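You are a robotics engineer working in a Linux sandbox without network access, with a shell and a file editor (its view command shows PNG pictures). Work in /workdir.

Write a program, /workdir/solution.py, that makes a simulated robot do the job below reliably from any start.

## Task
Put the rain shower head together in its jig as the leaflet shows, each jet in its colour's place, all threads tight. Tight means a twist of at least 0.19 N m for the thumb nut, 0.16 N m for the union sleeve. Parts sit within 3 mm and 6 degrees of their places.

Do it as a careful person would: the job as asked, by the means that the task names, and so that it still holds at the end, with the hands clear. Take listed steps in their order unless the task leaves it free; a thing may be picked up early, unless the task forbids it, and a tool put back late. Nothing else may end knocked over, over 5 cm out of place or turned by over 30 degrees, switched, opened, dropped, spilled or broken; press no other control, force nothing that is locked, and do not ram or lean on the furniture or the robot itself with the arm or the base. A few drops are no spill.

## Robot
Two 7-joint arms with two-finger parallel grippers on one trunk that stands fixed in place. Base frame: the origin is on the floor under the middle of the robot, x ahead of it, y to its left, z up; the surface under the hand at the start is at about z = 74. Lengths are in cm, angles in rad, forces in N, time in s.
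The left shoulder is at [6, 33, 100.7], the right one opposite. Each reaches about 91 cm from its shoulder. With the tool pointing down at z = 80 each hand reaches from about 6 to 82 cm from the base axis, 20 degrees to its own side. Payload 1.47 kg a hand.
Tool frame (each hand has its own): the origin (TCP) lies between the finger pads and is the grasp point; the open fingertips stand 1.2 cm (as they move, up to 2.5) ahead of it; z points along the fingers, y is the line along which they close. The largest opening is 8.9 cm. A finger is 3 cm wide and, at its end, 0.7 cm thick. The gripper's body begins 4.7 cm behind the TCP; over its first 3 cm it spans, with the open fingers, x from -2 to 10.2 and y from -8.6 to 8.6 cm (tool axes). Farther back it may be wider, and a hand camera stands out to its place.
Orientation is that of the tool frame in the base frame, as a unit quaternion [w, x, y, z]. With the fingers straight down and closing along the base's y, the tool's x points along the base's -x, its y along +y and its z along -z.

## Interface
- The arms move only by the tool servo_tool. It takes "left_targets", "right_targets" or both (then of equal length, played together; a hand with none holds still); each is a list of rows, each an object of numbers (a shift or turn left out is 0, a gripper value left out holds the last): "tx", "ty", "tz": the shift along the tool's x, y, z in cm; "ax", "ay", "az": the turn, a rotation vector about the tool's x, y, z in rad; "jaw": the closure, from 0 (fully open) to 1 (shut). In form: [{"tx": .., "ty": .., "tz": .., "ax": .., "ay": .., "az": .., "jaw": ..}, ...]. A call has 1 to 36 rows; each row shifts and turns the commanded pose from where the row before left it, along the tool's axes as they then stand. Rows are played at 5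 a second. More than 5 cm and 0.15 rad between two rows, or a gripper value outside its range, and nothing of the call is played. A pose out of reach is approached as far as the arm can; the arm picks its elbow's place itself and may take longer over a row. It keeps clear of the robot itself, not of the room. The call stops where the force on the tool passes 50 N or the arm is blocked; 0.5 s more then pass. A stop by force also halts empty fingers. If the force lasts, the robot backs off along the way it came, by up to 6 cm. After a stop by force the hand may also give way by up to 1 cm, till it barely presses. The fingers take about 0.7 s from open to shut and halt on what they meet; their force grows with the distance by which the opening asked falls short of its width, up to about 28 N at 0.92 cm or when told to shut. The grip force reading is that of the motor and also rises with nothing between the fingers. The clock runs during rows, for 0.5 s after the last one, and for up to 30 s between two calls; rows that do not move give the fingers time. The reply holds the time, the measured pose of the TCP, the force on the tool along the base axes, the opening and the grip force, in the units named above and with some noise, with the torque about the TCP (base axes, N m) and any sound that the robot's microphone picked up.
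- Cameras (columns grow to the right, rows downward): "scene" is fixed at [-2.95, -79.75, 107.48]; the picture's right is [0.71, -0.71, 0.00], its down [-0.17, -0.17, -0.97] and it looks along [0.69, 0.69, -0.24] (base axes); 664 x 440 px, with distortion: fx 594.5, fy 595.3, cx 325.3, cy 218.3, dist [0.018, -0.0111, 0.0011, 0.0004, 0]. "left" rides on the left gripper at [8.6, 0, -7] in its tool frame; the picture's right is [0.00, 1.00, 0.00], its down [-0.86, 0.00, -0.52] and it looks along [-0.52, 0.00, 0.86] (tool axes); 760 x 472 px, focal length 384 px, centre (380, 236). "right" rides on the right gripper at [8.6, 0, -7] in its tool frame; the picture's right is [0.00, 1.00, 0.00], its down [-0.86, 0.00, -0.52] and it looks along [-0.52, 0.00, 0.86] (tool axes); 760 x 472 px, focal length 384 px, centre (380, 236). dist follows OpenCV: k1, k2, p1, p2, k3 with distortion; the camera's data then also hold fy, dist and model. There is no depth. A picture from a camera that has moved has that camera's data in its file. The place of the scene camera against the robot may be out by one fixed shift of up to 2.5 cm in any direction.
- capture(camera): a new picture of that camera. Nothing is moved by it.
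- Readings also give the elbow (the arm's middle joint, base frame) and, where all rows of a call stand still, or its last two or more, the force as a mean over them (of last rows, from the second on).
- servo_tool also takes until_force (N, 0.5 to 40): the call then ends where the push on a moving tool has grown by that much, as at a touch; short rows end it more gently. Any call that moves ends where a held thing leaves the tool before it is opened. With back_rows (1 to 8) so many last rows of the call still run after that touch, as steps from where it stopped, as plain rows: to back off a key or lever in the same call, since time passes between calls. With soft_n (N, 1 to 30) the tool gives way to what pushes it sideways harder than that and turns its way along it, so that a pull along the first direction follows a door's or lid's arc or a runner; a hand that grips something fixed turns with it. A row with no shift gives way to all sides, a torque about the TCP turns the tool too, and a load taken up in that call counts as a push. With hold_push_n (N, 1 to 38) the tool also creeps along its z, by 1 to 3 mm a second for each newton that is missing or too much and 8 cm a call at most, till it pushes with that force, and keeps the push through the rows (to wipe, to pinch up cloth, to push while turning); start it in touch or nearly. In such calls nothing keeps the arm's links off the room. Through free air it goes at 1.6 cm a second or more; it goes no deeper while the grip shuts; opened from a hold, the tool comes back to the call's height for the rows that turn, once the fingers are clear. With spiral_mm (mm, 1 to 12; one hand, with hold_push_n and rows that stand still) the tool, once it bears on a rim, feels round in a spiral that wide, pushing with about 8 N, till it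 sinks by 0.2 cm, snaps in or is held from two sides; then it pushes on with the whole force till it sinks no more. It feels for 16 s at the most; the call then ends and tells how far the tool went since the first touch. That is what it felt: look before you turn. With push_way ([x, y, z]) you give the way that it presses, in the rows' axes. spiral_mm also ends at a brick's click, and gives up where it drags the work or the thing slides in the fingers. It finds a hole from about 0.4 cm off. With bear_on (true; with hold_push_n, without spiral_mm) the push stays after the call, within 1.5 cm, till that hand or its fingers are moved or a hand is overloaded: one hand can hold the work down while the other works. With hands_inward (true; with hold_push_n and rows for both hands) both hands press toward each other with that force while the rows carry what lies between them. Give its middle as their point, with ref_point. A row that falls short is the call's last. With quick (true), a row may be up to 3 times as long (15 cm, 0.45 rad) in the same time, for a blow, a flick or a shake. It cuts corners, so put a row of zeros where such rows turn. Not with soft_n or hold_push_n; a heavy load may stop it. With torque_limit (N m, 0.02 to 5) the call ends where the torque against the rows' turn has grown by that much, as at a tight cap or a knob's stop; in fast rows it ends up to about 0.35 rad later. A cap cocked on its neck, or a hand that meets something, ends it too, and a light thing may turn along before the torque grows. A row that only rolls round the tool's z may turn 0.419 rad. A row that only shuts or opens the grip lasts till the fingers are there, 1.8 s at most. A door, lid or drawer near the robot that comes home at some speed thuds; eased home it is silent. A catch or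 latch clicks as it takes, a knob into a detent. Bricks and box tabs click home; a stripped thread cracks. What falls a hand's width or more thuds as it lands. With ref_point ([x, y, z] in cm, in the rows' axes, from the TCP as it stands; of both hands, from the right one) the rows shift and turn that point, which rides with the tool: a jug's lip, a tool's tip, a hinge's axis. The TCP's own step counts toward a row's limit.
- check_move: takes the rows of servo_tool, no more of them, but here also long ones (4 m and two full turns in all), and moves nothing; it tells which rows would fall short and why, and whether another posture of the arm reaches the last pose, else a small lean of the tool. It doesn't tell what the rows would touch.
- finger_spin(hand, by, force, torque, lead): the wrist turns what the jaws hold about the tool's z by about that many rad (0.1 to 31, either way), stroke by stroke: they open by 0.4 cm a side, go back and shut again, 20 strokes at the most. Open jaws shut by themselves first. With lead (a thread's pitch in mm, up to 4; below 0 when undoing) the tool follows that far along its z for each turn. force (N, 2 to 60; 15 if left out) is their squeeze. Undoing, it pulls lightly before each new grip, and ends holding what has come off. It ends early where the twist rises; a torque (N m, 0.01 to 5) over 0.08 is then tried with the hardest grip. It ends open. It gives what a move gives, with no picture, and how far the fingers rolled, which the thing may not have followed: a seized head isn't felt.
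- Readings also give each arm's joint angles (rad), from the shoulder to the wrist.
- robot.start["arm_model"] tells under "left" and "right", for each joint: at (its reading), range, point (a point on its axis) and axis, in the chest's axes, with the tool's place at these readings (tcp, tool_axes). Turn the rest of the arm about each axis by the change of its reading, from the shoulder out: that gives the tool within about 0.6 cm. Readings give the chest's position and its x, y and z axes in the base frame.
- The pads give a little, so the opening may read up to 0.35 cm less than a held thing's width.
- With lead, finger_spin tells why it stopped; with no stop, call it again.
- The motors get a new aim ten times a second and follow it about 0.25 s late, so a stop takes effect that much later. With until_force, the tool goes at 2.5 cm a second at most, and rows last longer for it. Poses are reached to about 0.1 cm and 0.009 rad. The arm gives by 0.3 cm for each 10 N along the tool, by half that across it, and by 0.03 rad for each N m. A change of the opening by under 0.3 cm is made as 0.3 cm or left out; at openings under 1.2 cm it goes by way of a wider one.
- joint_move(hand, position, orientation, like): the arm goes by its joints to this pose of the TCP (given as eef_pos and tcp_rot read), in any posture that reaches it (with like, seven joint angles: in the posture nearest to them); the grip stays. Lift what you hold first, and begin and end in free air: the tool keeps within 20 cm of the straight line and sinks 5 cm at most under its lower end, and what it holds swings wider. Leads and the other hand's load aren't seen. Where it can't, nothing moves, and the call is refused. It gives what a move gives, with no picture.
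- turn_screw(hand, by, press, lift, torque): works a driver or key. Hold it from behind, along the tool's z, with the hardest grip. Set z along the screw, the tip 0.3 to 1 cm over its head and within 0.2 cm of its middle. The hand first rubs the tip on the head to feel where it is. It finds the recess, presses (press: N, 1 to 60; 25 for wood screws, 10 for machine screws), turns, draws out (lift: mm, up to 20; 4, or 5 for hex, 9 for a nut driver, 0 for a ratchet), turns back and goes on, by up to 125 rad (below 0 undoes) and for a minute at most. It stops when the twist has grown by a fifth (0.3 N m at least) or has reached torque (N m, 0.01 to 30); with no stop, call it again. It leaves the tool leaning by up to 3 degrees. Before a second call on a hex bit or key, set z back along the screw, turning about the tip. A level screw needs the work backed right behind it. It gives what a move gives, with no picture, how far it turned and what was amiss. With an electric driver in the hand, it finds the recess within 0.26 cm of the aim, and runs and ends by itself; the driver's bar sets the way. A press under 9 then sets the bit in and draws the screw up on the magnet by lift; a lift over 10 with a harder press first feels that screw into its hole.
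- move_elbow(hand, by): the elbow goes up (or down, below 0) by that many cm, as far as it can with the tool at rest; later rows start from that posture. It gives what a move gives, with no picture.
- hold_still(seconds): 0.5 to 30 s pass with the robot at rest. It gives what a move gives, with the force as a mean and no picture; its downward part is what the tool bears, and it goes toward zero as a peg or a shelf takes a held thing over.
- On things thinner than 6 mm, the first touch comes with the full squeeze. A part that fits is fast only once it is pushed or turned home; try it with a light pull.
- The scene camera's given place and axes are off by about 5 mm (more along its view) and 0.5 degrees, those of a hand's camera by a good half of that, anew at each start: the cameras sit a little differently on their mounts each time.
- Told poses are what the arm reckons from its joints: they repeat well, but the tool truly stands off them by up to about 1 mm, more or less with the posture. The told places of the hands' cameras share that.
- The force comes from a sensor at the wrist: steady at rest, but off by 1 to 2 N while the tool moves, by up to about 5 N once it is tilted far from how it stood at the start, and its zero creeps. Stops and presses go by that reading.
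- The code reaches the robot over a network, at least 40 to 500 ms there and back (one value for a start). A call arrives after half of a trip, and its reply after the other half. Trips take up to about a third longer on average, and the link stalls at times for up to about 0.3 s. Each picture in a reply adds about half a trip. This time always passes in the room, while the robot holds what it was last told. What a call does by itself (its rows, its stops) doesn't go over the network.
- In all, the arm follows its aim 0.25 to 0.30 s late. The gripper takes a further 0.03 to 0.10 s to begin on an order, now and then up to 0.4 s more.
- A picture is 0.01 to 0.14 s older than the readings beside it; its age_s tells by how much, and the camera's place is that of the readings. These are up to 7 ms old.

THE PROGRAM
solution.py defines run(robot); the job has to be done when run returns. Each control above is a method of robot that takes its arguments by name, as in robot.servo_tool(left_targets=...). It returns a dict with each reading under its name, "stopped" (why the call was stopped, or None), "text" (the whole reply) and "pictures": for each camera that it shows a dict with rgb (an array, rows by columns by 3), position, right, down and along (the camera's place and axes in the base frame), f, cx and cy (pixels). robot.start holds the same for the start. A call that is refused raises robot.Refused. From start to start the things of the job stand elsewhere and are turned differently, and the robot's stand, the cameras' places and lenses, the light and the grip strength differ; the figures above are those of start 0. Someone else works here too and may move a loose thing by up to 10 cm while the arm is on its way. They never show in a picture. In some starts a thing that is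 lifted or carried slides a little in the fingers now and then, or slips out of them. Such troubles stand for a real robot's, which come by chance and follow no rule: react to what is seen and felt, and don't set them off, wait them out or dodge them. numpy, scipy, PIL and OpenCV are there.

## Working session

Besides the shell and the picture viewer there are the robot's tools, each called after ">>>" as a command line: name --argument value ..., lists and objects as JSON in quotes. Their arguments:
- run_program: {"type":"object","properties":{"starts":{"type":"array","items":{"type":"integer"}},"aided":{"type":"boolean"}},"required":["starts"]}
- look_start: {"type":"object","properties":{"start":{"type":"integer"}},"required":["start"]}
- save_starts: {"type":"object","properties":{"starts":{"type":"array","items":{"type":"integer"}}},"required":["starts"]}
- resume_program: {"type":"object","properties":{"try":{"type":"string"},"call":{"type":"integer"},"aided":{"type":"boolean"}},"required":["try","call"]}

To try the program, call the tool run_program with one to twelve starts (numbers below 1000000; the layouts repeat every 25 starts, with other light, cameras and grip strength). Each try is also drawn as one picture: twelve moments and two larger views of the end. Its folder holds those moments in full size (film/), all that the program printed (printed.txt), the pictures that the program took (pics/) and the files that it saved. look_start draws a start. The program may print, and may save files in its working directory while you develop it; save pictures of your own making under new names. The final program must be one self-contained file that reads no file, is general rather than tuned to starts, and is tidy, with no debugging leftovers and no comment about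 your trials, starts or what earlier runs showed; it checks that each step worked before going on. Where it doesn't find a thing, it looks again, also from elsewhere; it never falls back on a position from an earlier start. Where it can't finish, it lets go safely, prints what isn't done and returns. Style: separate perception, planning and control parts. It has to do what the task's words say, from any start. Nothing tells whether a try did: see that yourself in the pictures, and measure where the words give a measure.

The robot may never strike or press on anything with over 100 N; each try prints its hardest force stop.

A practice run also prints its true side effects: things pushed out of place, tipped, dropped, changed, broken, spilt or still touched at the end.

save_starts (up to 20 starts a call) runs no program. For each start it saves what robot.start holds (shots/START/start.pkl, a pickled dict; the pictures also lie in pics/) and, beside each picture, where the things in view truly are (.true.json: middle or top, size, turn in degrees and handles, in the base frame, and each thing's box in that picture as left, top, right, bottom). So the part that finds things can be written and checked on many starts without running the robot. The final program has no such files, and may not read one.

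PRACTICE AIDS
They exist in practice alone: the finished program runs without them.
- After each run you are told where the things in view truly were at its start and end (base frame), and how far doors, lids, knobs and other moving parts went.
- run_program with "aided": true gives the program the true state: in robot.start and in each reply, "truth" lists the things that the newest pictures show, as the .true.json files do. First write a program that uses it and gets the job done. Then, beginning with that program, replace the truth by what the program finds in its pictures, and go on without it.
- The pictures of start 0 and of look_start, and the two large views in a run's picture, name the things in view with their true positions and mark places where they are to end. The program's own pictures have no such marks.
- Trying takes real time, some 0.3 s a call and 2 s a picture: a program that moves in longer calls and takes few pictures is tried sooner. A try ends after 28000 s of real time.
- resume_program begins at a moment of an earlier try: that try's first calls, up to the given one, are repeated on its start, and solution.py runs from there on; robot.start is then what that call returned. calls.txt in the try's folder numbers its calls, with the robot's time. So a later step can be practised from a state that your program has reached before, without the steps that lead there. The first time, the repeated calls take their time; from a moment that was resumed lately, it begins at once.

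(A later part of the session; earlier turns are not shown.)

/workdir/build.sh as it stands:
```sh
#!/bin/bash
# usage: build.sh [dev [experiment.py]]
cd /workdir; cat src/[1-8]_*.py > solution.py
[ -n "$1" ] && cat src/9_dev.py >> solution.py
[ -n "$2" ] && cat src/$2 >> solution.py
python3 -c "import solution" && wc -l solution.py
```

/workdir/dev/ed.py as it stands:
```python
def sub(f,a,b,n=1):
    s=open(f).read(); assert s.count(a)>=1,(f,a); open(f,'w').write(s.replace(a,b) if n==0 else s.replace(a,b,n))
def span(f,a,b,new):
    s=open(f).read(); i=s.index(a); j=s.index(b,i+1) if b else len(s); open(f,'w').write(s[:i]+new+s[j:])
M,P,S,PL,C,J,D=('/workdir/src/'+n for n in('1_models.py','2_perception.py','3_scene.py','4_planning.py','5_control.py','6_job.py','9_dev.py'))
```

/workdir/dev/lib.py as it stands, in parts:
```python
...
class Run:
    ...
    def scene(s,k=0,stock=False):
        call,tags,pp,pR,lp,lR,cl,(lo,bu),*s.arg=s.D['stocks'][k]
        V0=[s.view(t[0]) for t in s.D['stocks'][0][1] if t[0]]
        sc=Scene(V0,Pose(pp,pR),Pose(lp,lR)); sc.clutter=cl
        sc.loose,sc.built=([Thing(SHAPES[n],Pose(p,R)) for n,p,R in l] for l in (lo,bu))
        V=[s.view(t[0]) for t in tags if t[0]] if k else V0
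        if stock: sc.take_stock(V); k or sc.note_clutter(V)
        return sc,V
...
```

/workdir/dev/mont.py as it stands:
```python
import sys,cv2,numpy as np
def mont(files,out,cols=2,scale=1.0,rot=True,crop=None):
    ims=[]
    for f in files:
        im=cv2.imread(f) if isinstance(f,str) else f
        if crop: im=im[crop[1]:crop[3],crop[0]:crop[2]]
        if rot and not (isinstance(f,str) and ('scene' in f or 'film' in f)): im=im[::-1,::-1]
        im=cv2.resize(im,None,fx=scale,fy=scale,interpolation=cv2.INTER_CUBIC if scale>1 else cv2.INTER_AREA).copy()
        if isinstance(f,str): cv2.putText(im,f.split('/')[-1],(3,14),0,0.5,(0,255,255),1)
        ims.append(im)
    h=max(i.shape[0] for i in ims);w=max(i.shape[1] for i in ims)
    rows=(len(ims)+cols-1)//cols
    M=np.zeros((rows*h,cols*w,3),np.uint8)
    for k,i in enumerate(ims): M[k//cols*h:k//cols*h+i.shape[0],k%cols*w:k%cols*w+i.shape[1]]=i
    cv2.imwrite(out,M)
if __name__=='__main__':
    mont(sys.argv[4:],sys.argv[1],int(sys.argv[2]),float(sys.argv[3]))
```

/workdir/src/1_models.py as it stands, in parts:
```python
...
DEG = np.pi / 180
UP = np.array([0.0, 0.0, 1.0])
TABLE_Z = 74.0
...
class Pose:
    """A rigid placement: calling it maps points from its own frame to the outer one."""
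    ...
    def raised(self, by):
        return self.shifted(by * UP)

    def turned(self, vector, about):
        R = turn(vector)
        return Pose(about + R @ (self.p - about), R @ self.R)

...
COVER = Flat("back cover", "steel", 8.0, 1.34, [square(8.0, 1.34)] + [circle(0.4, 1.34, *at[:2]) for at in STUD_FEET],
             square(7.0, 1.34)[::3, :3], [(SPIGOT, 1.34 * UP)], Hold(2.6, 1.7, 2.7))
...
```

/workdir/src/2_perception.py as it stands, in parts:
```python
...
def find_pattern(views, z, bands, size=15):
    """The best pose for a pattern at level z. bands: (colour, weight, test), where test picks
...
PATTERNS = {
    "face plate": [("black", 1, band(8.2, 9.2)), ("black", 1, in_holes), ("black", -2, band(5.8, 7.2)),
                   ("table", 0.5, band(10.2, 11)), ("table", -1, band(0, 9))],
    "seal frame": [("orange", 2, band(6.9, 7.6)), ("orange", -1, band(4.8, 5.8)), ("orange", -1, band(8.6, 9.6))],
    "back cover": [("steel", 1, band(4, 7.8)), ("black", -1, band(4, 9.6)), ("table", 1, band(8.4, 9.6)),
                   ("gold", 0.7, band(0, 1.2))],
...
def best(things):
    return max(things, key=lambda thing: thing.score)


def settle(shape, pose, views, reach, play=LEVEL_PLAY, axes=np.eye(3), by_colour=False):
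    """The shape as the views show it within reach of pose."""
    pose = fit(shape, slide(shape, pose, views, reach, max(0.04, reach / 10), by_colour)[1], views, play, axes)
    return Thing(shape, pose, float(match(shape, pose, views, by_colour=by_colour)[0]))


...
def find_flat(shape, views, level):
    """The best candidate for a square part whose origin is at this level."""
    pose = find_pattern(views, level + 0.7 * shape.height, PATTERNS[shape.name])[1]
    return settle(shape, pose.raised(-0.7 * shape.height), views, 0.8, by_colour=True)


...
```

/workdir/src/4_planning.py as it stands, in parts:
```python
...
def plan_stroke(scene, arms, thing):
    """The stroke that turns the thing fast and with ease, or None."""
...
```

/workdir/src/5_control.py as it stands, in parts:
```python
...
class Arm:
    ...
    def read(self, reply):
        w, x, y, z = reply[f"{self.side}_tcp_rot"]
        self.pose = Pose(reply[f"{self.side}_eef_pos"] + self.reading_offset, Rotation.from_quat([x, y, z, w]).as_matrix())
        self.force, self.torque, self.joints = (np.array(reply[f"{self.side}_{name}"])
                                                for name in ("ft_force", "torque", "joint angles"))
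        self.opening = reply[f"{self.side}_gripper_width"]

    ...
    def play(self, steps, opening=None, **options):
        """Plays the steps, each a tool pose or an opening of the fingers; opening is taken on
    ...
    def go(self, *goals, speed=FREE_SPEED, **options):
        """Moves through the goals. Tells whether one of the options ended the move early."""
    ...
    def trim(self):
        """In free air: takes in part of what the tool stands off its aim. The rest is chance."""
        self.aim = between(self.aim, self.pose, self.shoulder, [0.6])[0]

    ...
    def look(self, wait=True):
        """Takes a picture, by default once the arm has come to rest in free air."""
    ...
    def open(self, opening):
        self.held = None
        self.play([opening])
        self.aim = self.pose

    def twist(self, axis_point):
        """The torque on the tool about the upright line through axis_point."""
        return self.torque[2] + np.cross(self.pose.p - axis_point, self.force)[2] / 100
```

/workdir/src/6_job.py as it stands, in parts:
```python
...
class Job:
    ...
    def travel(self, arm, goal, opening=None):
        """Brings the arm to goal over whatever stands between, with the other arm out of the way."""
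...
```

```bash
cd /workdir && cat src/6_job.py
```

```text
# =============================================================================
# The job
# =============================================================================

ATTEMPTS = 16               # for each seat; every new grip counts
MOST_TURNING = 60           # rad; no thread is longer
SURVEY_HEIGHT = TABLE_Z + 27
SURVEYS = [[(47, 17), (70, 17), (72, 44), (49, 44)],        # x, and y to each arm's own side
           [(42, 33), (60, 52), (78, 30), (58, 30), (52, 4)]]


class Job:
    def __init__(self, robot):
        self.robot = robot
        self.arms = [Arm(robot, "right"), Arm(robot, "left")]
        self.seats = leaflet_steps()
        self.scene = None
        self.last_place = None      # of the part that was handled last

    @property
    def to_do(self):
        return [seat for seat in self.seats if not seat.done]

    def run(self):
        self.get_bearings()
        while self.to_do:
            seat = self.to_do[0]
            if seat.attempts == ATTEMPTS:
                raise Trouble(f"gave up on the {seat.shape.name}")
            seat.attempts += 1
            self.scene.variety = 0.5 * max(0, seat.attempts - 4)
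            try:
                if not seat.part:
                    self.bring(seat)
                if seat.part and seat.thread:
                    self.tighten(seat)
            except (Trouble, self.robot.Refused) as trouble:
                print(f"{seat.shape.name}: {trouble}")
                self.let_go()
            if seat.done:
                self.scene.tried.clear()
                print(f"{seat.shape.name}: fitted")

    def bring(self, seat):
        """Makes one move with a part for the seat: straight into it, or else to where it is easier to take."""
        if self.scene.missing(seat.shape):
            self.search(seat)
        if self.accept(seat):
            return
        thing, move, planner = self.choose(seat)
        self.scene.tried.append(move.pick)
        if planner is plan_nudge:
            self.nudge(thing, move)
        elif planner is plan_regrip:
            self.pick(thing, move)
            self.put_down(move)
        else:
            if seat.attempts > 1 or seat.shape not in KIT:
                self.inspect(move.arm, seat)
            self.pick(thing, move)
            goal = self.lay_seal(move, seat) if seat.shape is SEAL else self.insert(move, seat)
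            move.arm.open(move.width + RELEASE_MARGIN)
            move.arm.go(move.arm.pose.raised(4 if seat.shape in KIT else 9), speed=1.5)
            self.confirm(seat.shape, goal, [move.arm.look()])
        self.accept(seat)

    def choose(self, seat):
        """A loose part for the seat, a move for it, and the planner that made the move."""
        scene = self.scene
        things = sorted((thing for thing in scene.loose if thing.shape is seat.shape),
                        key=lambda thing: (not scene.on_jig(thing.middle), thing.upright, -thing.middle[1]))
        for thing in things:
            planners = [plan_regrip, plan_nudge]
            if not scene.on_jig(thing.middle):
                planners.insert(0, plan_fitting)
            elif seat.shape is SEAL and seat.holds(scene, thing, slack=5) and seat.attempts % 5:
                planners.reverse()
            for planner in planners:
                move = planner(scene, self.arms, thing, seat)
                if move:
                    return thing, move, planner
        scene.loose = [thing for thing in scene.loose if thing not in things]
        raise Trouble("there is no way to grip it" if things else "it is nowhere in sight")

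    def accept(self, seat):
        """Counts a loose part that sits in the seat as fitted. Tells whether the seat is filled."""
        for thing in self.scene.loose:
            if seat.holds(self.scene, thing):
                self.scene.loose.remove(thing)
                self.scene.built.append(thing)
                seat.part = thing
                break
        return seat.part is not None

    def vacate(self, seat):
        self.scene.built.remove(seat.part)
        seat.part = None

    # ---- getting about ----

    def travel(self, arm, goal, opening=None):
        """Brings the arm to goal over whatever stands between, with the other arm out of the way."""
        for other in self.arms:
            if other is not arm and not other.resting:
                self.retire(other)
        with suppress(OutOfReach):
            if arm.held or not arm.wound_up:
                self.follow_route(arm, goal, opening)
            if arm.held or not arm.wound_up:
                return
        self.retire(arm)
        self.follow_route(arm, goal, opening)

    def retire(self, arm):
        with suppress(OutOfReach):
            self.follow_route(arm, arm.rest)
        arm.unwind()

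    def follow_route(self, arm, goal, opening=None):
        way = [goal]
        if self.scene:
            balls = [hand_balls(arm.opening), part_balls(arm.held) if arm.held else hand_balls(opening or 0)]
            way = Room(self.scene).route(arm.shoulder, arm.pose, goal, np.vstack(balls))
        if way is None:
            raise Trouble(f"the {arm.side} arm has no clear way")
        arm.go(*way, speed=CARRY_SPEED if arm.held else FREE_SPEED, opening=opening)

    def let_go(self):
        """Empties the hands, onto the table if there is a way, and brings them to rest."""
        for arm in self.arms:
            for _ in range(3):
                move = plan_put_down(self.scene, arm) if arm.held else None
                if move:
                    self.scene.variety += 1.5
                    with suppress(Trouble, self.robot.Refused):
                        self.put_down(move)
        for arm in self.arms:
            if arm.held:
                with suppress(Trouble, self.robot.Refused):
                    arm.go(arm.pose.raised(TABLE_Z + 2.5 - arm.pose.p[2]), speed=0.4, until_force=3)
            if arm.held or not arm.resting:
                self.last_place = arm.pose.p
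                with suppress(Trouble, self.robot.Refused):
                    arm.open(arm.opening + RELEASE_MARGIN)
                    arm.go(arm.pose.raised(LOOK_HEIGHT))
                with suppress(Trouble, self.robot.Refused):
                    self.retire(arm)

    # ---- looking ----

    def survey(self, places):
        views = []
        for arm in self.arms:
            for x, y in places:
                self.travel(arm, Pose([x, y * arm.sign, SURVEY_HEIGHT], hand_rotation(0, 30 * DEG)), 0)
                views.append(arm.look(wait=False))
        return views

    def look_round(self, point, height, count, arms=None):
        """Views of the point from up to count sides, by the nearest of the arms that gets there."""
        views = []
        for arm in sorted(arms or self.arms, key=lambda arm: flat_distance(arm.shoulder, point)):
            for pose in viewpoints(self.scene, arm, point, height, count - len(views)):
                with suppress(Trouble):
                    self.travel(arm, pose, 0)
                    views.append(arm.look())
            if len(views) == count:
                break
        return views

    def get_bearings(self):
        """Finds the jig, the leaflet and the parts, and calibrates the cameras on the face plate."""
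        views = [View(self.robot.start["pictures"][arm.side], arm.camera, arm.opening) for arm in self.arms]
        for arm in self.arms:
            arm.face_forward()
            arm.unwind()
        for places in SURVEYS:
            views += self.survey(places)
            plate, leaflet = find_flat(face_plate(), views, TABLE_Z + PLATE_LEVEL), find_leaflet(views)
            if plate.score > 0.2 and leaflet:
                break
        else:
            raise Trouble("the jig and its leaflet are not in sight")
        plate = plate.pose.raised(TABLE_Z + PLATE_LEVEL - plate.pose.p[2])
        self.scene, self.last_place = Scene(views, plate, leaflet), plate.p
        for arm in self.arms[::-1]:
            close = self.look_round(plate.p, 12, 4, [arm])
            far = [view for view in views if view.camera is arm.camera and view.sees(plate(HOLES)).all()]
            own = calibrate(arm.camera, close + far, plate) if close else plate
            if match(face_plate(), own, close)[0] < LIKELY:
                raise Trouble(f"the {arm.side} camera doesn't make out the face plate")
            arm.camera.offset = plate.p - own.p
            self.scene.plate = Pose(plate.p, own.R)
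        self.scene.take_stock(views)
        for shape in (SEAL, COVER, *KIT):
            for _ in range(self.scene.missing(shape)):
                self.examine(self.scene.leads(shape, views)[:3])
        self.scene.note_clutter(views)

    def search(self, seat):
        """Looks for a missing part: round the place where it was, in its seat, then all over the table."""
        def leads():
            yield from self.scene.leads(seat.shape, self.look_round(xyz(*self.last_place[:2], TABLE_Z), 16, 3))[:3]
            yield Thing(seat.shape, seat.pose(self.scene))
            for places in SURVEYS:
                yield from self.scene.leads(seat.shape, self.survey(places))[:3]
        self.examine(leads())

    def examine(self, guesses):
        """Looks at one guess after the other from several sides till it is sure of a part,
        and lists the likeliest as loose."""
        found = []
        for guess in guesses:
            self.scene.loose.append(guess)
            try:
                views = self.look_round(guess.middle, 7 if guess.shape in KIT else 11, 3)
            finally:
                self.scene.loose.remove(guess)
            found += self.scene.identify(guess, views) if views else []
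            if found and best(found).score > SURE:
                break
        if found:
            self.scene.loose.append(best(found))

    def confirm(self, shape, goal, views):
        """Lists the part that should be at goal, after a closer look if the views leave a doubt."""
        self.last_place, thing = goal.p, find_seated(shape, goal, views) if views else None
        if thing:
            self.scene.loose.append(thing)
        else:
            self.examine([Thing(shape, goal)])

    def inspect(self, arm, seat):
        """Checks that the parts that lie open and unfastened in the shower head are still in their seats."""
        earlier = self.seats[:self.seats.index(seat)][::-1]
        exposed = list(itertools.takewhile(lambda other: not other.thread and other.shape is not COVER, earlier))
        if not exposed:
            return
        views = self.look_round(self.scene.plate(seat.foot * UP), 11, 1, [arm])
        if seat.shape in ON_PLATE:
            self.locate(seat, views)
        for other in exposed if seat.shape in ON_PLATE else exposed[:1]:
            goal = other.pose(self.scene) if seat.shape in ON_PLATE else other.part.pose
            self.vacate(other)
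            self.confirm(other.shape, goal, views)
            if not self.accept(other):
                raise Trouble(f"the {other.shape.name} has left its seat")

    def locate(self, seat, views):
        """Where the seat is now: the face plate has some play in the jig."""
        scene, goal = self.scene, seat.pose(self.scene)
        if views and seat.shape in ON_PLATE:
            filled = [i for i, hole in enumerate(scene.plate(HOLES))
                      if any(flat_distance(hole, thing.middle) < 1 for thing in scene.built if thing.shape in KIT)]
            seen = settle(face_plate(filled), scene.plate, views, 0.4, [1, 1, 0.03, 0, 0, 0.03])
            if seen.score > 0.25:
                scene.plate = seen.pose.raised(scene.plate.p[2] - seen.pose.p[2])
                return seat.pose(scene)
        elif views:
            mark = {NUT: STUD_END, LIMITER: SPIGOT, BALL_JOINT: LIMITER}.get(seat.shape, PIPE_END)
            seen = settle(mark, goal.raised(seat.entry - mark.height), views, 0.5, [1, 1, 0.01, 0, 0, 0])
            if seen.score > 0.25:
                return Pose([*seen.pose.p[:2], goal.p[2]], goal.R)
        raise Trouble("its seat can't be made out")

    # ---- handling ----

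    def pick(self, thing, move):
        """Looks at the thing from close by and grips it."""
        arm, shape = move.arm, thing.shape
        self.travel(arm, move.pick.raised(LOOK_HEIGHT), move.width + GRIP_MARGIN)
        seen = settle(shape, thing.pose, [arm.look()], 0.8)
        self.scene.loose.remove(thing)
        if seen.score < min(LIKELY, 0.6 * thing.score):
            raise Trouble("it is no longer where it was")
        pick = move.pick.shifted(seen.middle - thing.middle)
        if shape not in KIT or 35 * DEG < thing.pose.tilt < 145 * DEG:
            pick = seen.pose @ thing.pose.inverse() @ move.pick
        if arm.go(pick.raised(0.7), speed=0.5, until_force=5):
            raise Trouble("the fingers meet something")
        arm.trim()
        if arm.go(pick, speed=0.4, until_force=5):
            arm.go(arm.pose.raised(0.1))
        if arm.pose.p[2] > pick.p[2] + 0.4 or not arm.grip(move.width, 0.75 if shape in JET_FOR_HOLE else None):
            raise Trouble("the fingers don't get hold of it")
        view = arm.look(wait=False)
        held = as_held(seen, view.tool).pose
        held.p[1] = as_held(seen, pick).pose.p[1]
        axes = turn(view.tool.yaw * UP)
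        seen = settle(shape, view.tool @ held, [view], 0.15, [0.15, 0.1, 0.02, 0.01, 0.02, 0.05], axes)
        arm.held = Thing(shape, view.tool.inverse() @ seen.pose, seen.score)

    @staticmethod
    def check_hold(arm, width, view):
        """Makes sure that the part still lies in the fingers as it was gripped."""
        if not arm.grips(width):
            arm.held = arm.held if arm.opening > max(0.15, width - 0.65) else None
            raise Trouble("it has slipped")
        seen = find_held(arm.held, view)
        if np.linalg.norm(seen.middle - arm.held.middle) > 0.13 or seen.score < 0.45 * arm.held.score:
            raise Trouble("it has slid in the fingers")
        if seen.shape in KIT:
            view.hide(view.tool(part_balls(seen)[:, :3]), 3)

    def put_down(self, move):
        arm, held = move.arm, move.arm.held
        self.travel(arm, move.place.raised(1.5))
        for _ in range(3):
            if arm.pose.p[2] > move.place.p[2] + 0.15:
                arm.go(move.place.raised(-0.3), speed=0.15, until_force=2.5)
        left = Thing(held.shape, arm.pose @ held.pose)
        arm.open(move.width + GRIP_MARGIN)
        arm.go(arm.pose.raised(LOOK_HEIGHT), speed=1.5)
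        self.last_place = left.middle
        self.examine([left])

    def nudge(self, thing, move):
        arm = move.arm
        self.travel(arm, move.pick.raised(3), 0)
        if arm.go(move.pick, speed=0.4, until_force=5):
            raise Trouble("the fingers meet something")
        self.scene.loose.remove(thing)
        arm.go(move.place, speed=0.15, until_force=3.5)
        pushed = max(0, flat_distance(arm.pose.p, move.pick.p) - 1.5) * unit(move.place.p - move.pick.p)
        arm.go(move.pick, move.pick.raised(LOOK_HEIGHT), speed=1.0)
        self.last_place = thing.middle
        self.examine([Thing(thing.shape, thing.pose.shifted(pushed))])

    def insert(self, move, seat):
        """Lowers the held part into its seat. Returns where that is."""
        arm, shape, goal = move.arm, seat.shape, seat.pose(self.scene)
        hover = move.place.raised(seat.entry + 2.5)
        if shape in KIT:
            hover = sighting(hover, goal.p + seat.entry * UP, 0.05)
        hover = Room(self.scene).lift_clear(hover, np.vstack([hand_balls(arm.opening), part_balls(arm.held)]))
        for attempt in range(3):
            self.travel(arm, hover)
            view = arm.look()
            self.check_hold(arm, move.width, view)
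            if shape in KIT:
                goal = self.locate(seat, [view])
            home = aligned(arm.held, move.place, goal)
            arm.go(home.raised(arm.pose.p[2] - home.p[2]), home.raised(seat.entry + 0.7), speed=1.5)
            arm.align(home.raised(seat.entry + 0.35))
            arm.go(home.raised(seat.entry + 0.2), home.raised(-0.4), speed=0.15, until_force=3)
            if arm.pose.p[2] - home.p[2] > 0.25:
                arm.push(4, soft_n=1)
            if arm.pose.p[2] - home.p[2] > 0.25 and attempt:
                arm.push(8, spiral_mm=3)
            if arm.pose.p[2] - home.p[2] < 0.25:
                arm.push(4 if seat.thread else 8, soft_n=1.5)
                return goal
        raise Trouble("it doesn't go in")

    def lay_seal(self, move, seat):
        """Lays the held seal frame round the studs. Returns where its seat is."""
        arm, goal = move.arm, seat.pose(self.scene)
        self.travel(arm, move.place.raised(seat.entry + 3))
        self.check_hold(arm, move.width, arm.look())
        home = aligned(arm.held, move.place, goal)
        over, behind, hooked, level = hook_poses(arm.held, home)
        arm.align(over)
        if arm.go(behind, speed=0.4, until_force=4) or arm.go(hooked, speed=0.4, until_force=10):
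            arm.go(behind.raised(arm.pose.p[2] - behind.p[2]), over, speed=1.0)
            raise Trouble("it catches on a stud")
        arm.go(level, speed=0.3, until_force=15)
        arm.go(home.raised(-0.3), speed=0.15, until_force=5)
        return goal

    # ---- threads ----

    def tighten(self, seat):
        """Runs the thread down in a light grip, stroke by stroke, and pulls it tight."""
        thing, thread = seat.part, seat.thread
        level = seat.pose(self.scene).p[2] - thread.length
        home = Thing(thing.shape, Pose([*thing.middle[:2], level]))
        stroke = plan_stroke(self.scene, self.arms, home)
        if not stroke:
            raise Trouble("there is no room to turn it")
        arm, width, views = stroke.arm, thing.shape.hold.width, []
        for yaw in (max(stroke.last, stroke.first - 130 * DEG), stroke.first):
            self.travel(arm, stroke.pose(home, yaw).raised(4.5), width + RELEASE_MARGIN)
            views.append(arm.look())
        thing.pose = best(settle(thing.shape, home.pose.raised(rise), views, 0.5, [1, 1, 0.3, 0, 0, 0])
                          for rise in (0, thread.length)).pose
        home.pose = Pose([*thing.middle[:2], level])
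        if arm.go(stroke.pose(home, stroke.first), speed=0.5, until_force=5):
            raise Trouble("the fingers don't get round it")
        turned, tight = self.run_down(stroke, home, thread.torque)
        if tight and thing.pose.p[2] - thread.lead * turned / (2 * np.pi) < level + 0.3:
            arm.go(arm.aim.raised(4), speed=1.5)
            thing.pose, seat.tight = home.pose, True
            return
        if thing.pose.p[2] > level + 0.3 and self.take_off(stroke, home, turned + 3 if tight else 0):
            self.vacate(seat)
            arm.held = as_held(thing, stroke.pose(home, stroke.first))
        raise Trouble("its thread binds" if tight else "it doesn't come tight")

    def run_down(self, stroke, thing, torque):
        """Turns the thing till it bears the torque. Returns how far that was, and whether it does."""
        arm, width = stroke.arm, thing.shape.hold.width
        start, *arc = stroke.arc(thing, stroke.first, stroke.last)
        turned, borne = 0, []
        while turned < MOST_TURNING:
            arm.trim()
            stopped = arm.play([start, width - 0.6, *arc], torque_limit=0.1)
            turned += max(stroke.first - arm.yaw, 0.5)
            if stopped:
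                borne.append(self.wrench(arm, thing, torque + 0.05))
                if borne[-1] > torque + 0.04 or sum(value > torque for value in borne) > 2:
                    return turned, True
            arm.play([width + RELEASE_MARGIN, *stroke.arc(thing, arm.yaw, stroke.first)])
        return turned, False

    @staticmethod
    def wrench(arm, thing, torque):
        """Turns the thing on in a hard grip, little by little, till it has twice borne
        this torque. Returns the most that it bore."""
        axis, width, borne = thing.pose.p, thing.shape.hold.width, []
        arm.play([0])
        while len(borne) < 7 and arm.grips(width) and sum(value > torque for value in borne) < 2:
            arm.play([arm.aim.turned(-0.025 * UP, axis)])
            borne.append(arm.twist(axis))
        arm.open(width + RELEASE_MARGIN)
        return max(borne, default=0) - arm.twist(axis)

    @staticmethod
    def take_off(stroke, thing, angle):
        """Turns the thing back by angle and pulls at it lightly. Tells whether it came off."""
        arm, width = stroke.arm, thing.shape.hold.width
        arc = stroke.arc(thing, stroke.first, stroke.last)
        arm.play(stroke.arc(thing, arm.yaw, stroke.first))
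        for _ in range(int(np.ceil(angle / (stroke.first - stroke.last)))):
            arm.play([width + RELEASE_MARGIN, *arc])
            arm.trim()
            arm.play([0, *arc[::-1]])
        return arm.grip(width) and not arm.go(arm.aim.raised(1.5), speed=0.15, until_force=3)


def run(robot):
    job = Job(robot)
    try:
        job.run()
    except (Trouble, robot.Refused) as trouble:
        print(f"Stopped: {trouble}. Not done: {', '.join(seat.shape.name for seat in job.to_do)}.")
    job.let_go()
```

```bash
cd /workdir && cat /tmp/b7.py; cat dev/ev.py; cat dev/lib.py; nproc; free -g
```

```text
exec(open('/workdir/dev/lib.py').read())
for n in sorted(os.listdir('/workdir/runs'))[int(sys.argv[1])::2]:
    if n[:3] not in sys.argv[2:]: continue
    r=Run(n)
    if not r.D['stocks']: continue
    sc,V=r.scene(0,True); T=[t for v in V for t in r.truth[v.tag[0]]]
    bad=[t.shape.name for t in sc.loose if t.shape not in(NUT,SLEEVE) and T and not any(x['name']==t.shape.name and flat_distance(x['centre'],t.middle)<1.5 for x in T)]
    w=sorted(sc.loose,key=lambda t:t.score)[:2]
    print(n,[(k.name,sc.missing(k)) for k in (*KIT,SEAL,COVER) if sc.missing(k)],bad,[(x.shape.name[:5],round(x.score,2)) for x in w],len(sc.clutter))
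import sys,glob,re
AB=dict([('thumb nut','nut'),('ball joint','ball'),('union sleeve','slv'),('flow limiter','lim'),('inlet filter','flt'),('back cover','cov'),('seal frame','seal'),(' jet',''),("the fingers don't get hold of it",'NOHOLD'),('it has slid in the fingers','slid'),('it slipped out of the ','SLIP '),(' hand',''),('it is no longer where it was','moved')])
for d in sorted(glob.glob('/workdir/runs/'+sys.argv[1]+'*')):
    out=[];n=0;fit=0;oor=0;bore=[]
    for l in open(d+'/log.txt'):
        l=l.rstrip(); m=re.search(r'#(\d+)',l); n=m.group(1) if m else n
        oor+='out of reach' in l
        if l.startswith(' BORE'): bore.append(l[7:10])
        if l.endswith('fitted'): fit+=1; continue
        if not l or l[0]==' ' or l.startswith('real'): continue
        for a,b in AB.items(): l=l.replace(a,b)
        m=re.match(r'ID (k\d+) (\w+) z(\S+) t(\d+) s(\S+)(?: T \[(.*)\] tilt (\d+))?',l)
        if m:
            bad=''
            if m.group(6):
                e=[float(x) for x in m.group(6).split()]; e[2]-=1.28*(m.group(2)=='cov')
                if (max(map(abs,e[:2]))>0.9 and m.group(2)!='nut') or (max(map(abs,e[:2]))<0.9 and (abs(e[2])>0.2 or abs(int(m.group(7))-int(m.group(4)))>6)): bad=f' BAD{e}t{m.group(7)}'
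            out.append(f'({m.group(1)} z{m.group(3)[1:]} t{m.group(4)} {m.group(5)[1:]}{bad})'); continue
        m=re.match(r'ID (k\d+) (\w+) none',l)
        if m: out.append(f'({m.group(1)} none)'); continue
        if l.startswith('PLAN'): out.append(re.sub(r'\s+',' ',l[5:]).replace('fitting','fit').replace('regrip','rg').replace('[ ','[').replace('] [','>').split(' c')[0]); continue
        if l.startswith('turned'): out.append('T'+l[7:9]+str(bore).replace("'",'').replace(', ',' ')); bore=[]; continue
        out.append(f'#{n} '+re.sub(r'DROP at.*','DROP',l)[:90].replace(':',''))
    print('==',d[-3:].strip('t'),fit,'fitted',f'oor{oor}' if oor else '',' '.join(out))
import sys,glob,json,pickle,time,os
sys.path.insert(0,'/workdir/dev')
from top import load
from mont import mont
for _f in sorted(glob.glob('/workdir/src/[0-8]_*.py')): exec(compile(open(_f).read(),_f,'exec'))
np.set_printoptions(precision=2,suppress=True,linewidth=170)
def crop(view,shape,pose,size=200,half=None,label='',dots=True):
    c=pose(shape.middle); u=view.project(c); d=view.pose.inverse()(c)[2]
    h=(half or (3.2 if isinstance(shape,Round) else 12))*384/d; s=size/2/h
    M=np.array([[s,0,size/2-s*u[0]],[0,s,size/2-s*u[1]]])
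    src=(255*(view.rgb[...,::-1]/255)**0.7); src[view.clear==0]*=[1.3,0.8,0.8]
    im=cv2.warpAffine(src,M,(size,size),flags=cv2.INTER_CUBIC).clip(0,255).astype(np.uint8)
    if dots:
      for q in view.outline(shape,pose)[1]@M[:,:2].T+M[:,2]:
        if 0<=q[0]<size-1 and 0<=q[1]<size-1: im[int(q[1]):int(q[1])+2,int(q[0]):int(q[0])+2]=(255,0,255)
    im=im[::-1,::-1].copy(); cv2.putText(im,label,(2,12),0,0.42,(0,255,255)); return im
SHAPES={s.name:s for s in (*KIT,SEAL,COVER,STUD_END,SPIGOT,PIPE_END,face_plate())}
class Run:
    def __init__(s,name):
        s.d='/workdir/runs/'+name; s.D=pickle.load(open(s.d+'/dev.pkl','rb')); s.cams={}
        for k,(m,o) in s.D['cams'].items(): c=s.cams[k]=Camera(); c.mount,c.offset=m,o
        s.files=sorted((f for f in glob.glob(s.d+'/pics/*.png') if not os.path.basename(f).startswith('000')),key=lambda f:int(os.path.basename(f).split('_')[0]))
        s.tags=[t for t,_ in s.D['views'] if t[0]]; s.truth={t[0]:T for t,T in s.D['views']}
    def view(s,call):
        i=[t[0] for t in s.tags].index(call); _,side,op=s.tags[i]; assert side in s.files[i]
        v=View(load(s.files[i]),s.cams[side],op); v.tag=s.tags[i]; return v
    def scene(s,k=0,stock=False):
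        call,tags,pp,pR,lp,lR,cl,(lo,bu),*s.arg=s.D['stocks'][k]
        V0=[s.view(t[0]) for t in s.D['stocks'][0][1] if t[0]]
        sc=Scene(V0,Pose(pp,pR),Pose(lp,lR)); sc.clutter=cl
        sc.loose,sc.built=([Thing(SHAPES[n],Pose(p,R)) for n,p,R in l] for l in (lo,bu))
        V=[s.view(t[0]) for t in tags if t[0]] if k else V0
        if stock: sc.take_stock(V); k or sc.note_clutter(V)
        return sc,V
class A:
    def __init__(s,side): s.side=side; s.sign=1 if side=='left' else -1; s.shoulder=np.array([6,33.*s.sign,100.7])
arms=[A('right'),A('left')]
def ang(p,a): return np.round(hand_angles(p,a.shoulder)[:2]/DEG).astype(int).tolist()
2
               total        used        free      shared  buff/cache   available
Mem:               3           0           3           0           0           3
Swap:              0           0           0
```

```bash
cd /workdir && cat > /tmp/f1.py <<'E'
exec(open('/workdir/dev/lib.py').read())
for n in ['020_start111','020_start113']:
    r=Run(n); sc,V=r.scene(0)
    T=[t for v in V for t in r.truth[v.tag[0]] if t['name']=='back cover'][0]
    print(T['centre'],T['yaw'])
    sh=COVER
    s,pose=find_pattern(V,TABLE_Z+0.7*sh.height,PATTERNS[sh.name]); pose=pose.raised(-0.7*sh.height)
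    print(s,pose.p,pose.yaw/DEG)
    a=settle(sh,pose,V,0.8,by_colour=True); print(a.score,a.pose.p,a.pose.yaw/DEG)
    for d in (-2.5,0,2.5):
        a=settle(sh,pose.turned(d*DEG*UP,pose.p),V,0.8,by_colour=True); print(d,a.score,a.pose.p,a.pose.yaw/DEG)
E
python3 /tmp/f1.py
```

```text
[78.2, 34.5, 75.9] -136.0
2.5061655 [78.4 34.4 74. ] 40.0
0.3997982329093868 [78.17 34.19 74.  ] 41.14717637484639
-2.5 0.34238659531764537 [78.15 34.51 73.99] 38.636585535998165
0 0.3997982329093868 [78.17 34.19 74.  ] 41.14717637484639
2.5 0.8578104465913363 [78.16 34.51 73.98] 43.40770781509545
[79.0, 50.3, 75.9] 47.0
2.5711672 [79.2 50.8 74. ] -40.0
0.4679266516306015 [79.09 50.67 74.  ] -41.240171654289874
-2.5 0.8537740637988518 [79.08 50.4  73.99] -43.041932505555124
0 0.4679266516306015 [79.09 50.67 74.  ] -41.240171654289874
2.5 0.4500627946105581 [79.09 50.88 74.  ] -39.910990930013
```

```bash
cd /workdir && python3 - <<'E'
exec(open('/workdir/dev/ed.py').read())
sub(P,'''    pose = find_pattern(views, level + 0.7 * shape.height, PATTERNS[shape.name])[1]
    return settle(shape, pose.raised(-0.7 * shape.height), views, 0.8, by_colour=True)
''','''    pose = find_pattern(views, level + 0.7 * shape.height, PATTERNS[shape.name])[1].raised(-0.7 * shape.height)
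    return best(settle(shape, pose.turned(swing * DEG * UP, pose.p), views, 0.8, by_colour=True)
                for swing in (-6, -3, 0, 3, 6))
''',1)
E
(python3 /tmp/b7.py 0 020 021 > /tmp/o0 &  python3 /tmp/b7.py 1 020 021 > /tmp/o1; wait; cat /tmp/o0 /tmp/o1); cat src/x3.py
```

```text
020_start103 [('thumb nut', 1), ('ball joint', 1)] [] [('massa', 0.83), ('rain ', 0.83)] 1
020_start110 [] [] [('union', 0.78), ('rain ', 0.85)] 1
020_start112 [] [] [('rain ', 0.82), ('ball ', 0.84)] 1
020_start114 [] [] [('ball ', 0.72), ('rain ', 0.82)] 1
021_start110 [] [] [('union', 0.75), ('ball ', 0.84)] 1
021_start118 [] [] [('union', 0.78), ('thumb', 0.81)] 1
021_start120 [] [] [('rain ', 0.81), ('union', 0.81)] 1
020_start109 [] [] [('flow ', 0.74), ('union', 0.79)] 1
020_start111 [] [] [('union', 0.74), ('rain ', 0.81)] 1
020_start113 [] [] [('union', 0.8), ('rain ', 0.82)] 1
020_start115 [] [] [('union', 0.79), ('thumb', 0.8)] 1
021_start113 [] [] [('union', 0.78), ('rain ', 0.83)] 1
021_start117 [] [] [('union', 0.64), ('ball ', 0.67)] 1
021_start119 [] [] [('mist ', 0.73), ('rain ', 0.79)] 1
021_start121 [] [] [('rain ', 0.81), ('thumb', 0.83)] 1
021_start123 [] [] [('ball ', 0.8), ('rain ', 0.84)] 1
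_jrun=Job.run
def _jr(s):
    seats=[x for x in s.to_do if x.torque]
    _jrun(s)
    print('RECHECK')
    things=[t for t in s.scene.built if t.shape in (NUT,SLEEVE)]
    for k in (1,4):
        th=things[k]; st=plan_stroke(s.scene,s.arms,th); arm=st.arm; w=th.shape.hold.width; yaw=(st.first+st.last)/2
        s.travel(arm,st.pose(th,yaw).raised(4.5),w+0.9); th.pose=settle(th.shape,th.pose,[arm.look()],0.5).pose
        arm.go(st.pose(th,yaw),speed=0.5,until_force=5); print('bore',s.wrench(arm,th,0.17))
        arm.go(arm.aim.raised(4.5)); settle(th.shape,th.pose,[arm.look()],0.5)
Job.run=_jr
ATTEMPTS=4
```

```bash
cd /workdir && cat > src/x3.py <<'E'
_jrun=Job.run
def _jr(s):
    _jrun(s)
    for k,seat in enumerate([x for x in s.seats if x.thread]):
        if k not in (0,1,4): continue
        th=seat.part; st=plan_stroke(s.scene,s.arms,th)
        if not st: print('RE',k,'nostroke'); continue
        arm=st.arm; w=th.shape.hold.width; yaw=st.last+0.3
        s.travel(arm,st.pose(th,yaw).raised(4.5),w+0.9); p=settle(th.shape,th.pose,[arm.look()],0.5).pose.p; th.pose=Pose([*p[:2],th.pose.p[2]])
        arm.go(st.pose(th,yaw),speed=0.5,until_force=5); arm.trim(); ax=th.pose.p; t0=arm.twist(ax); y0=arm.yaw; arm.play([w+0.45,0]); b=[]
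        while len(b)<7 and (not b or b[-1][1]<0.2):
            arm.play([arm.aim.turned(-0.02*UP,ax)]); b.append((round(y0-arm.yaw,3),round(arm.twist(ax)-t0,2)))
        arm.open(w+0.9); print('RE',k,' '.join(f'{a:.2f}={c:.2f}'.replace('0.','.') for a,c in b)); arm.go(arm.aim.raised(4.5))
Job.run=_jr
E
./build.sh dev x3.py
```

```text
2078 solution.py
```

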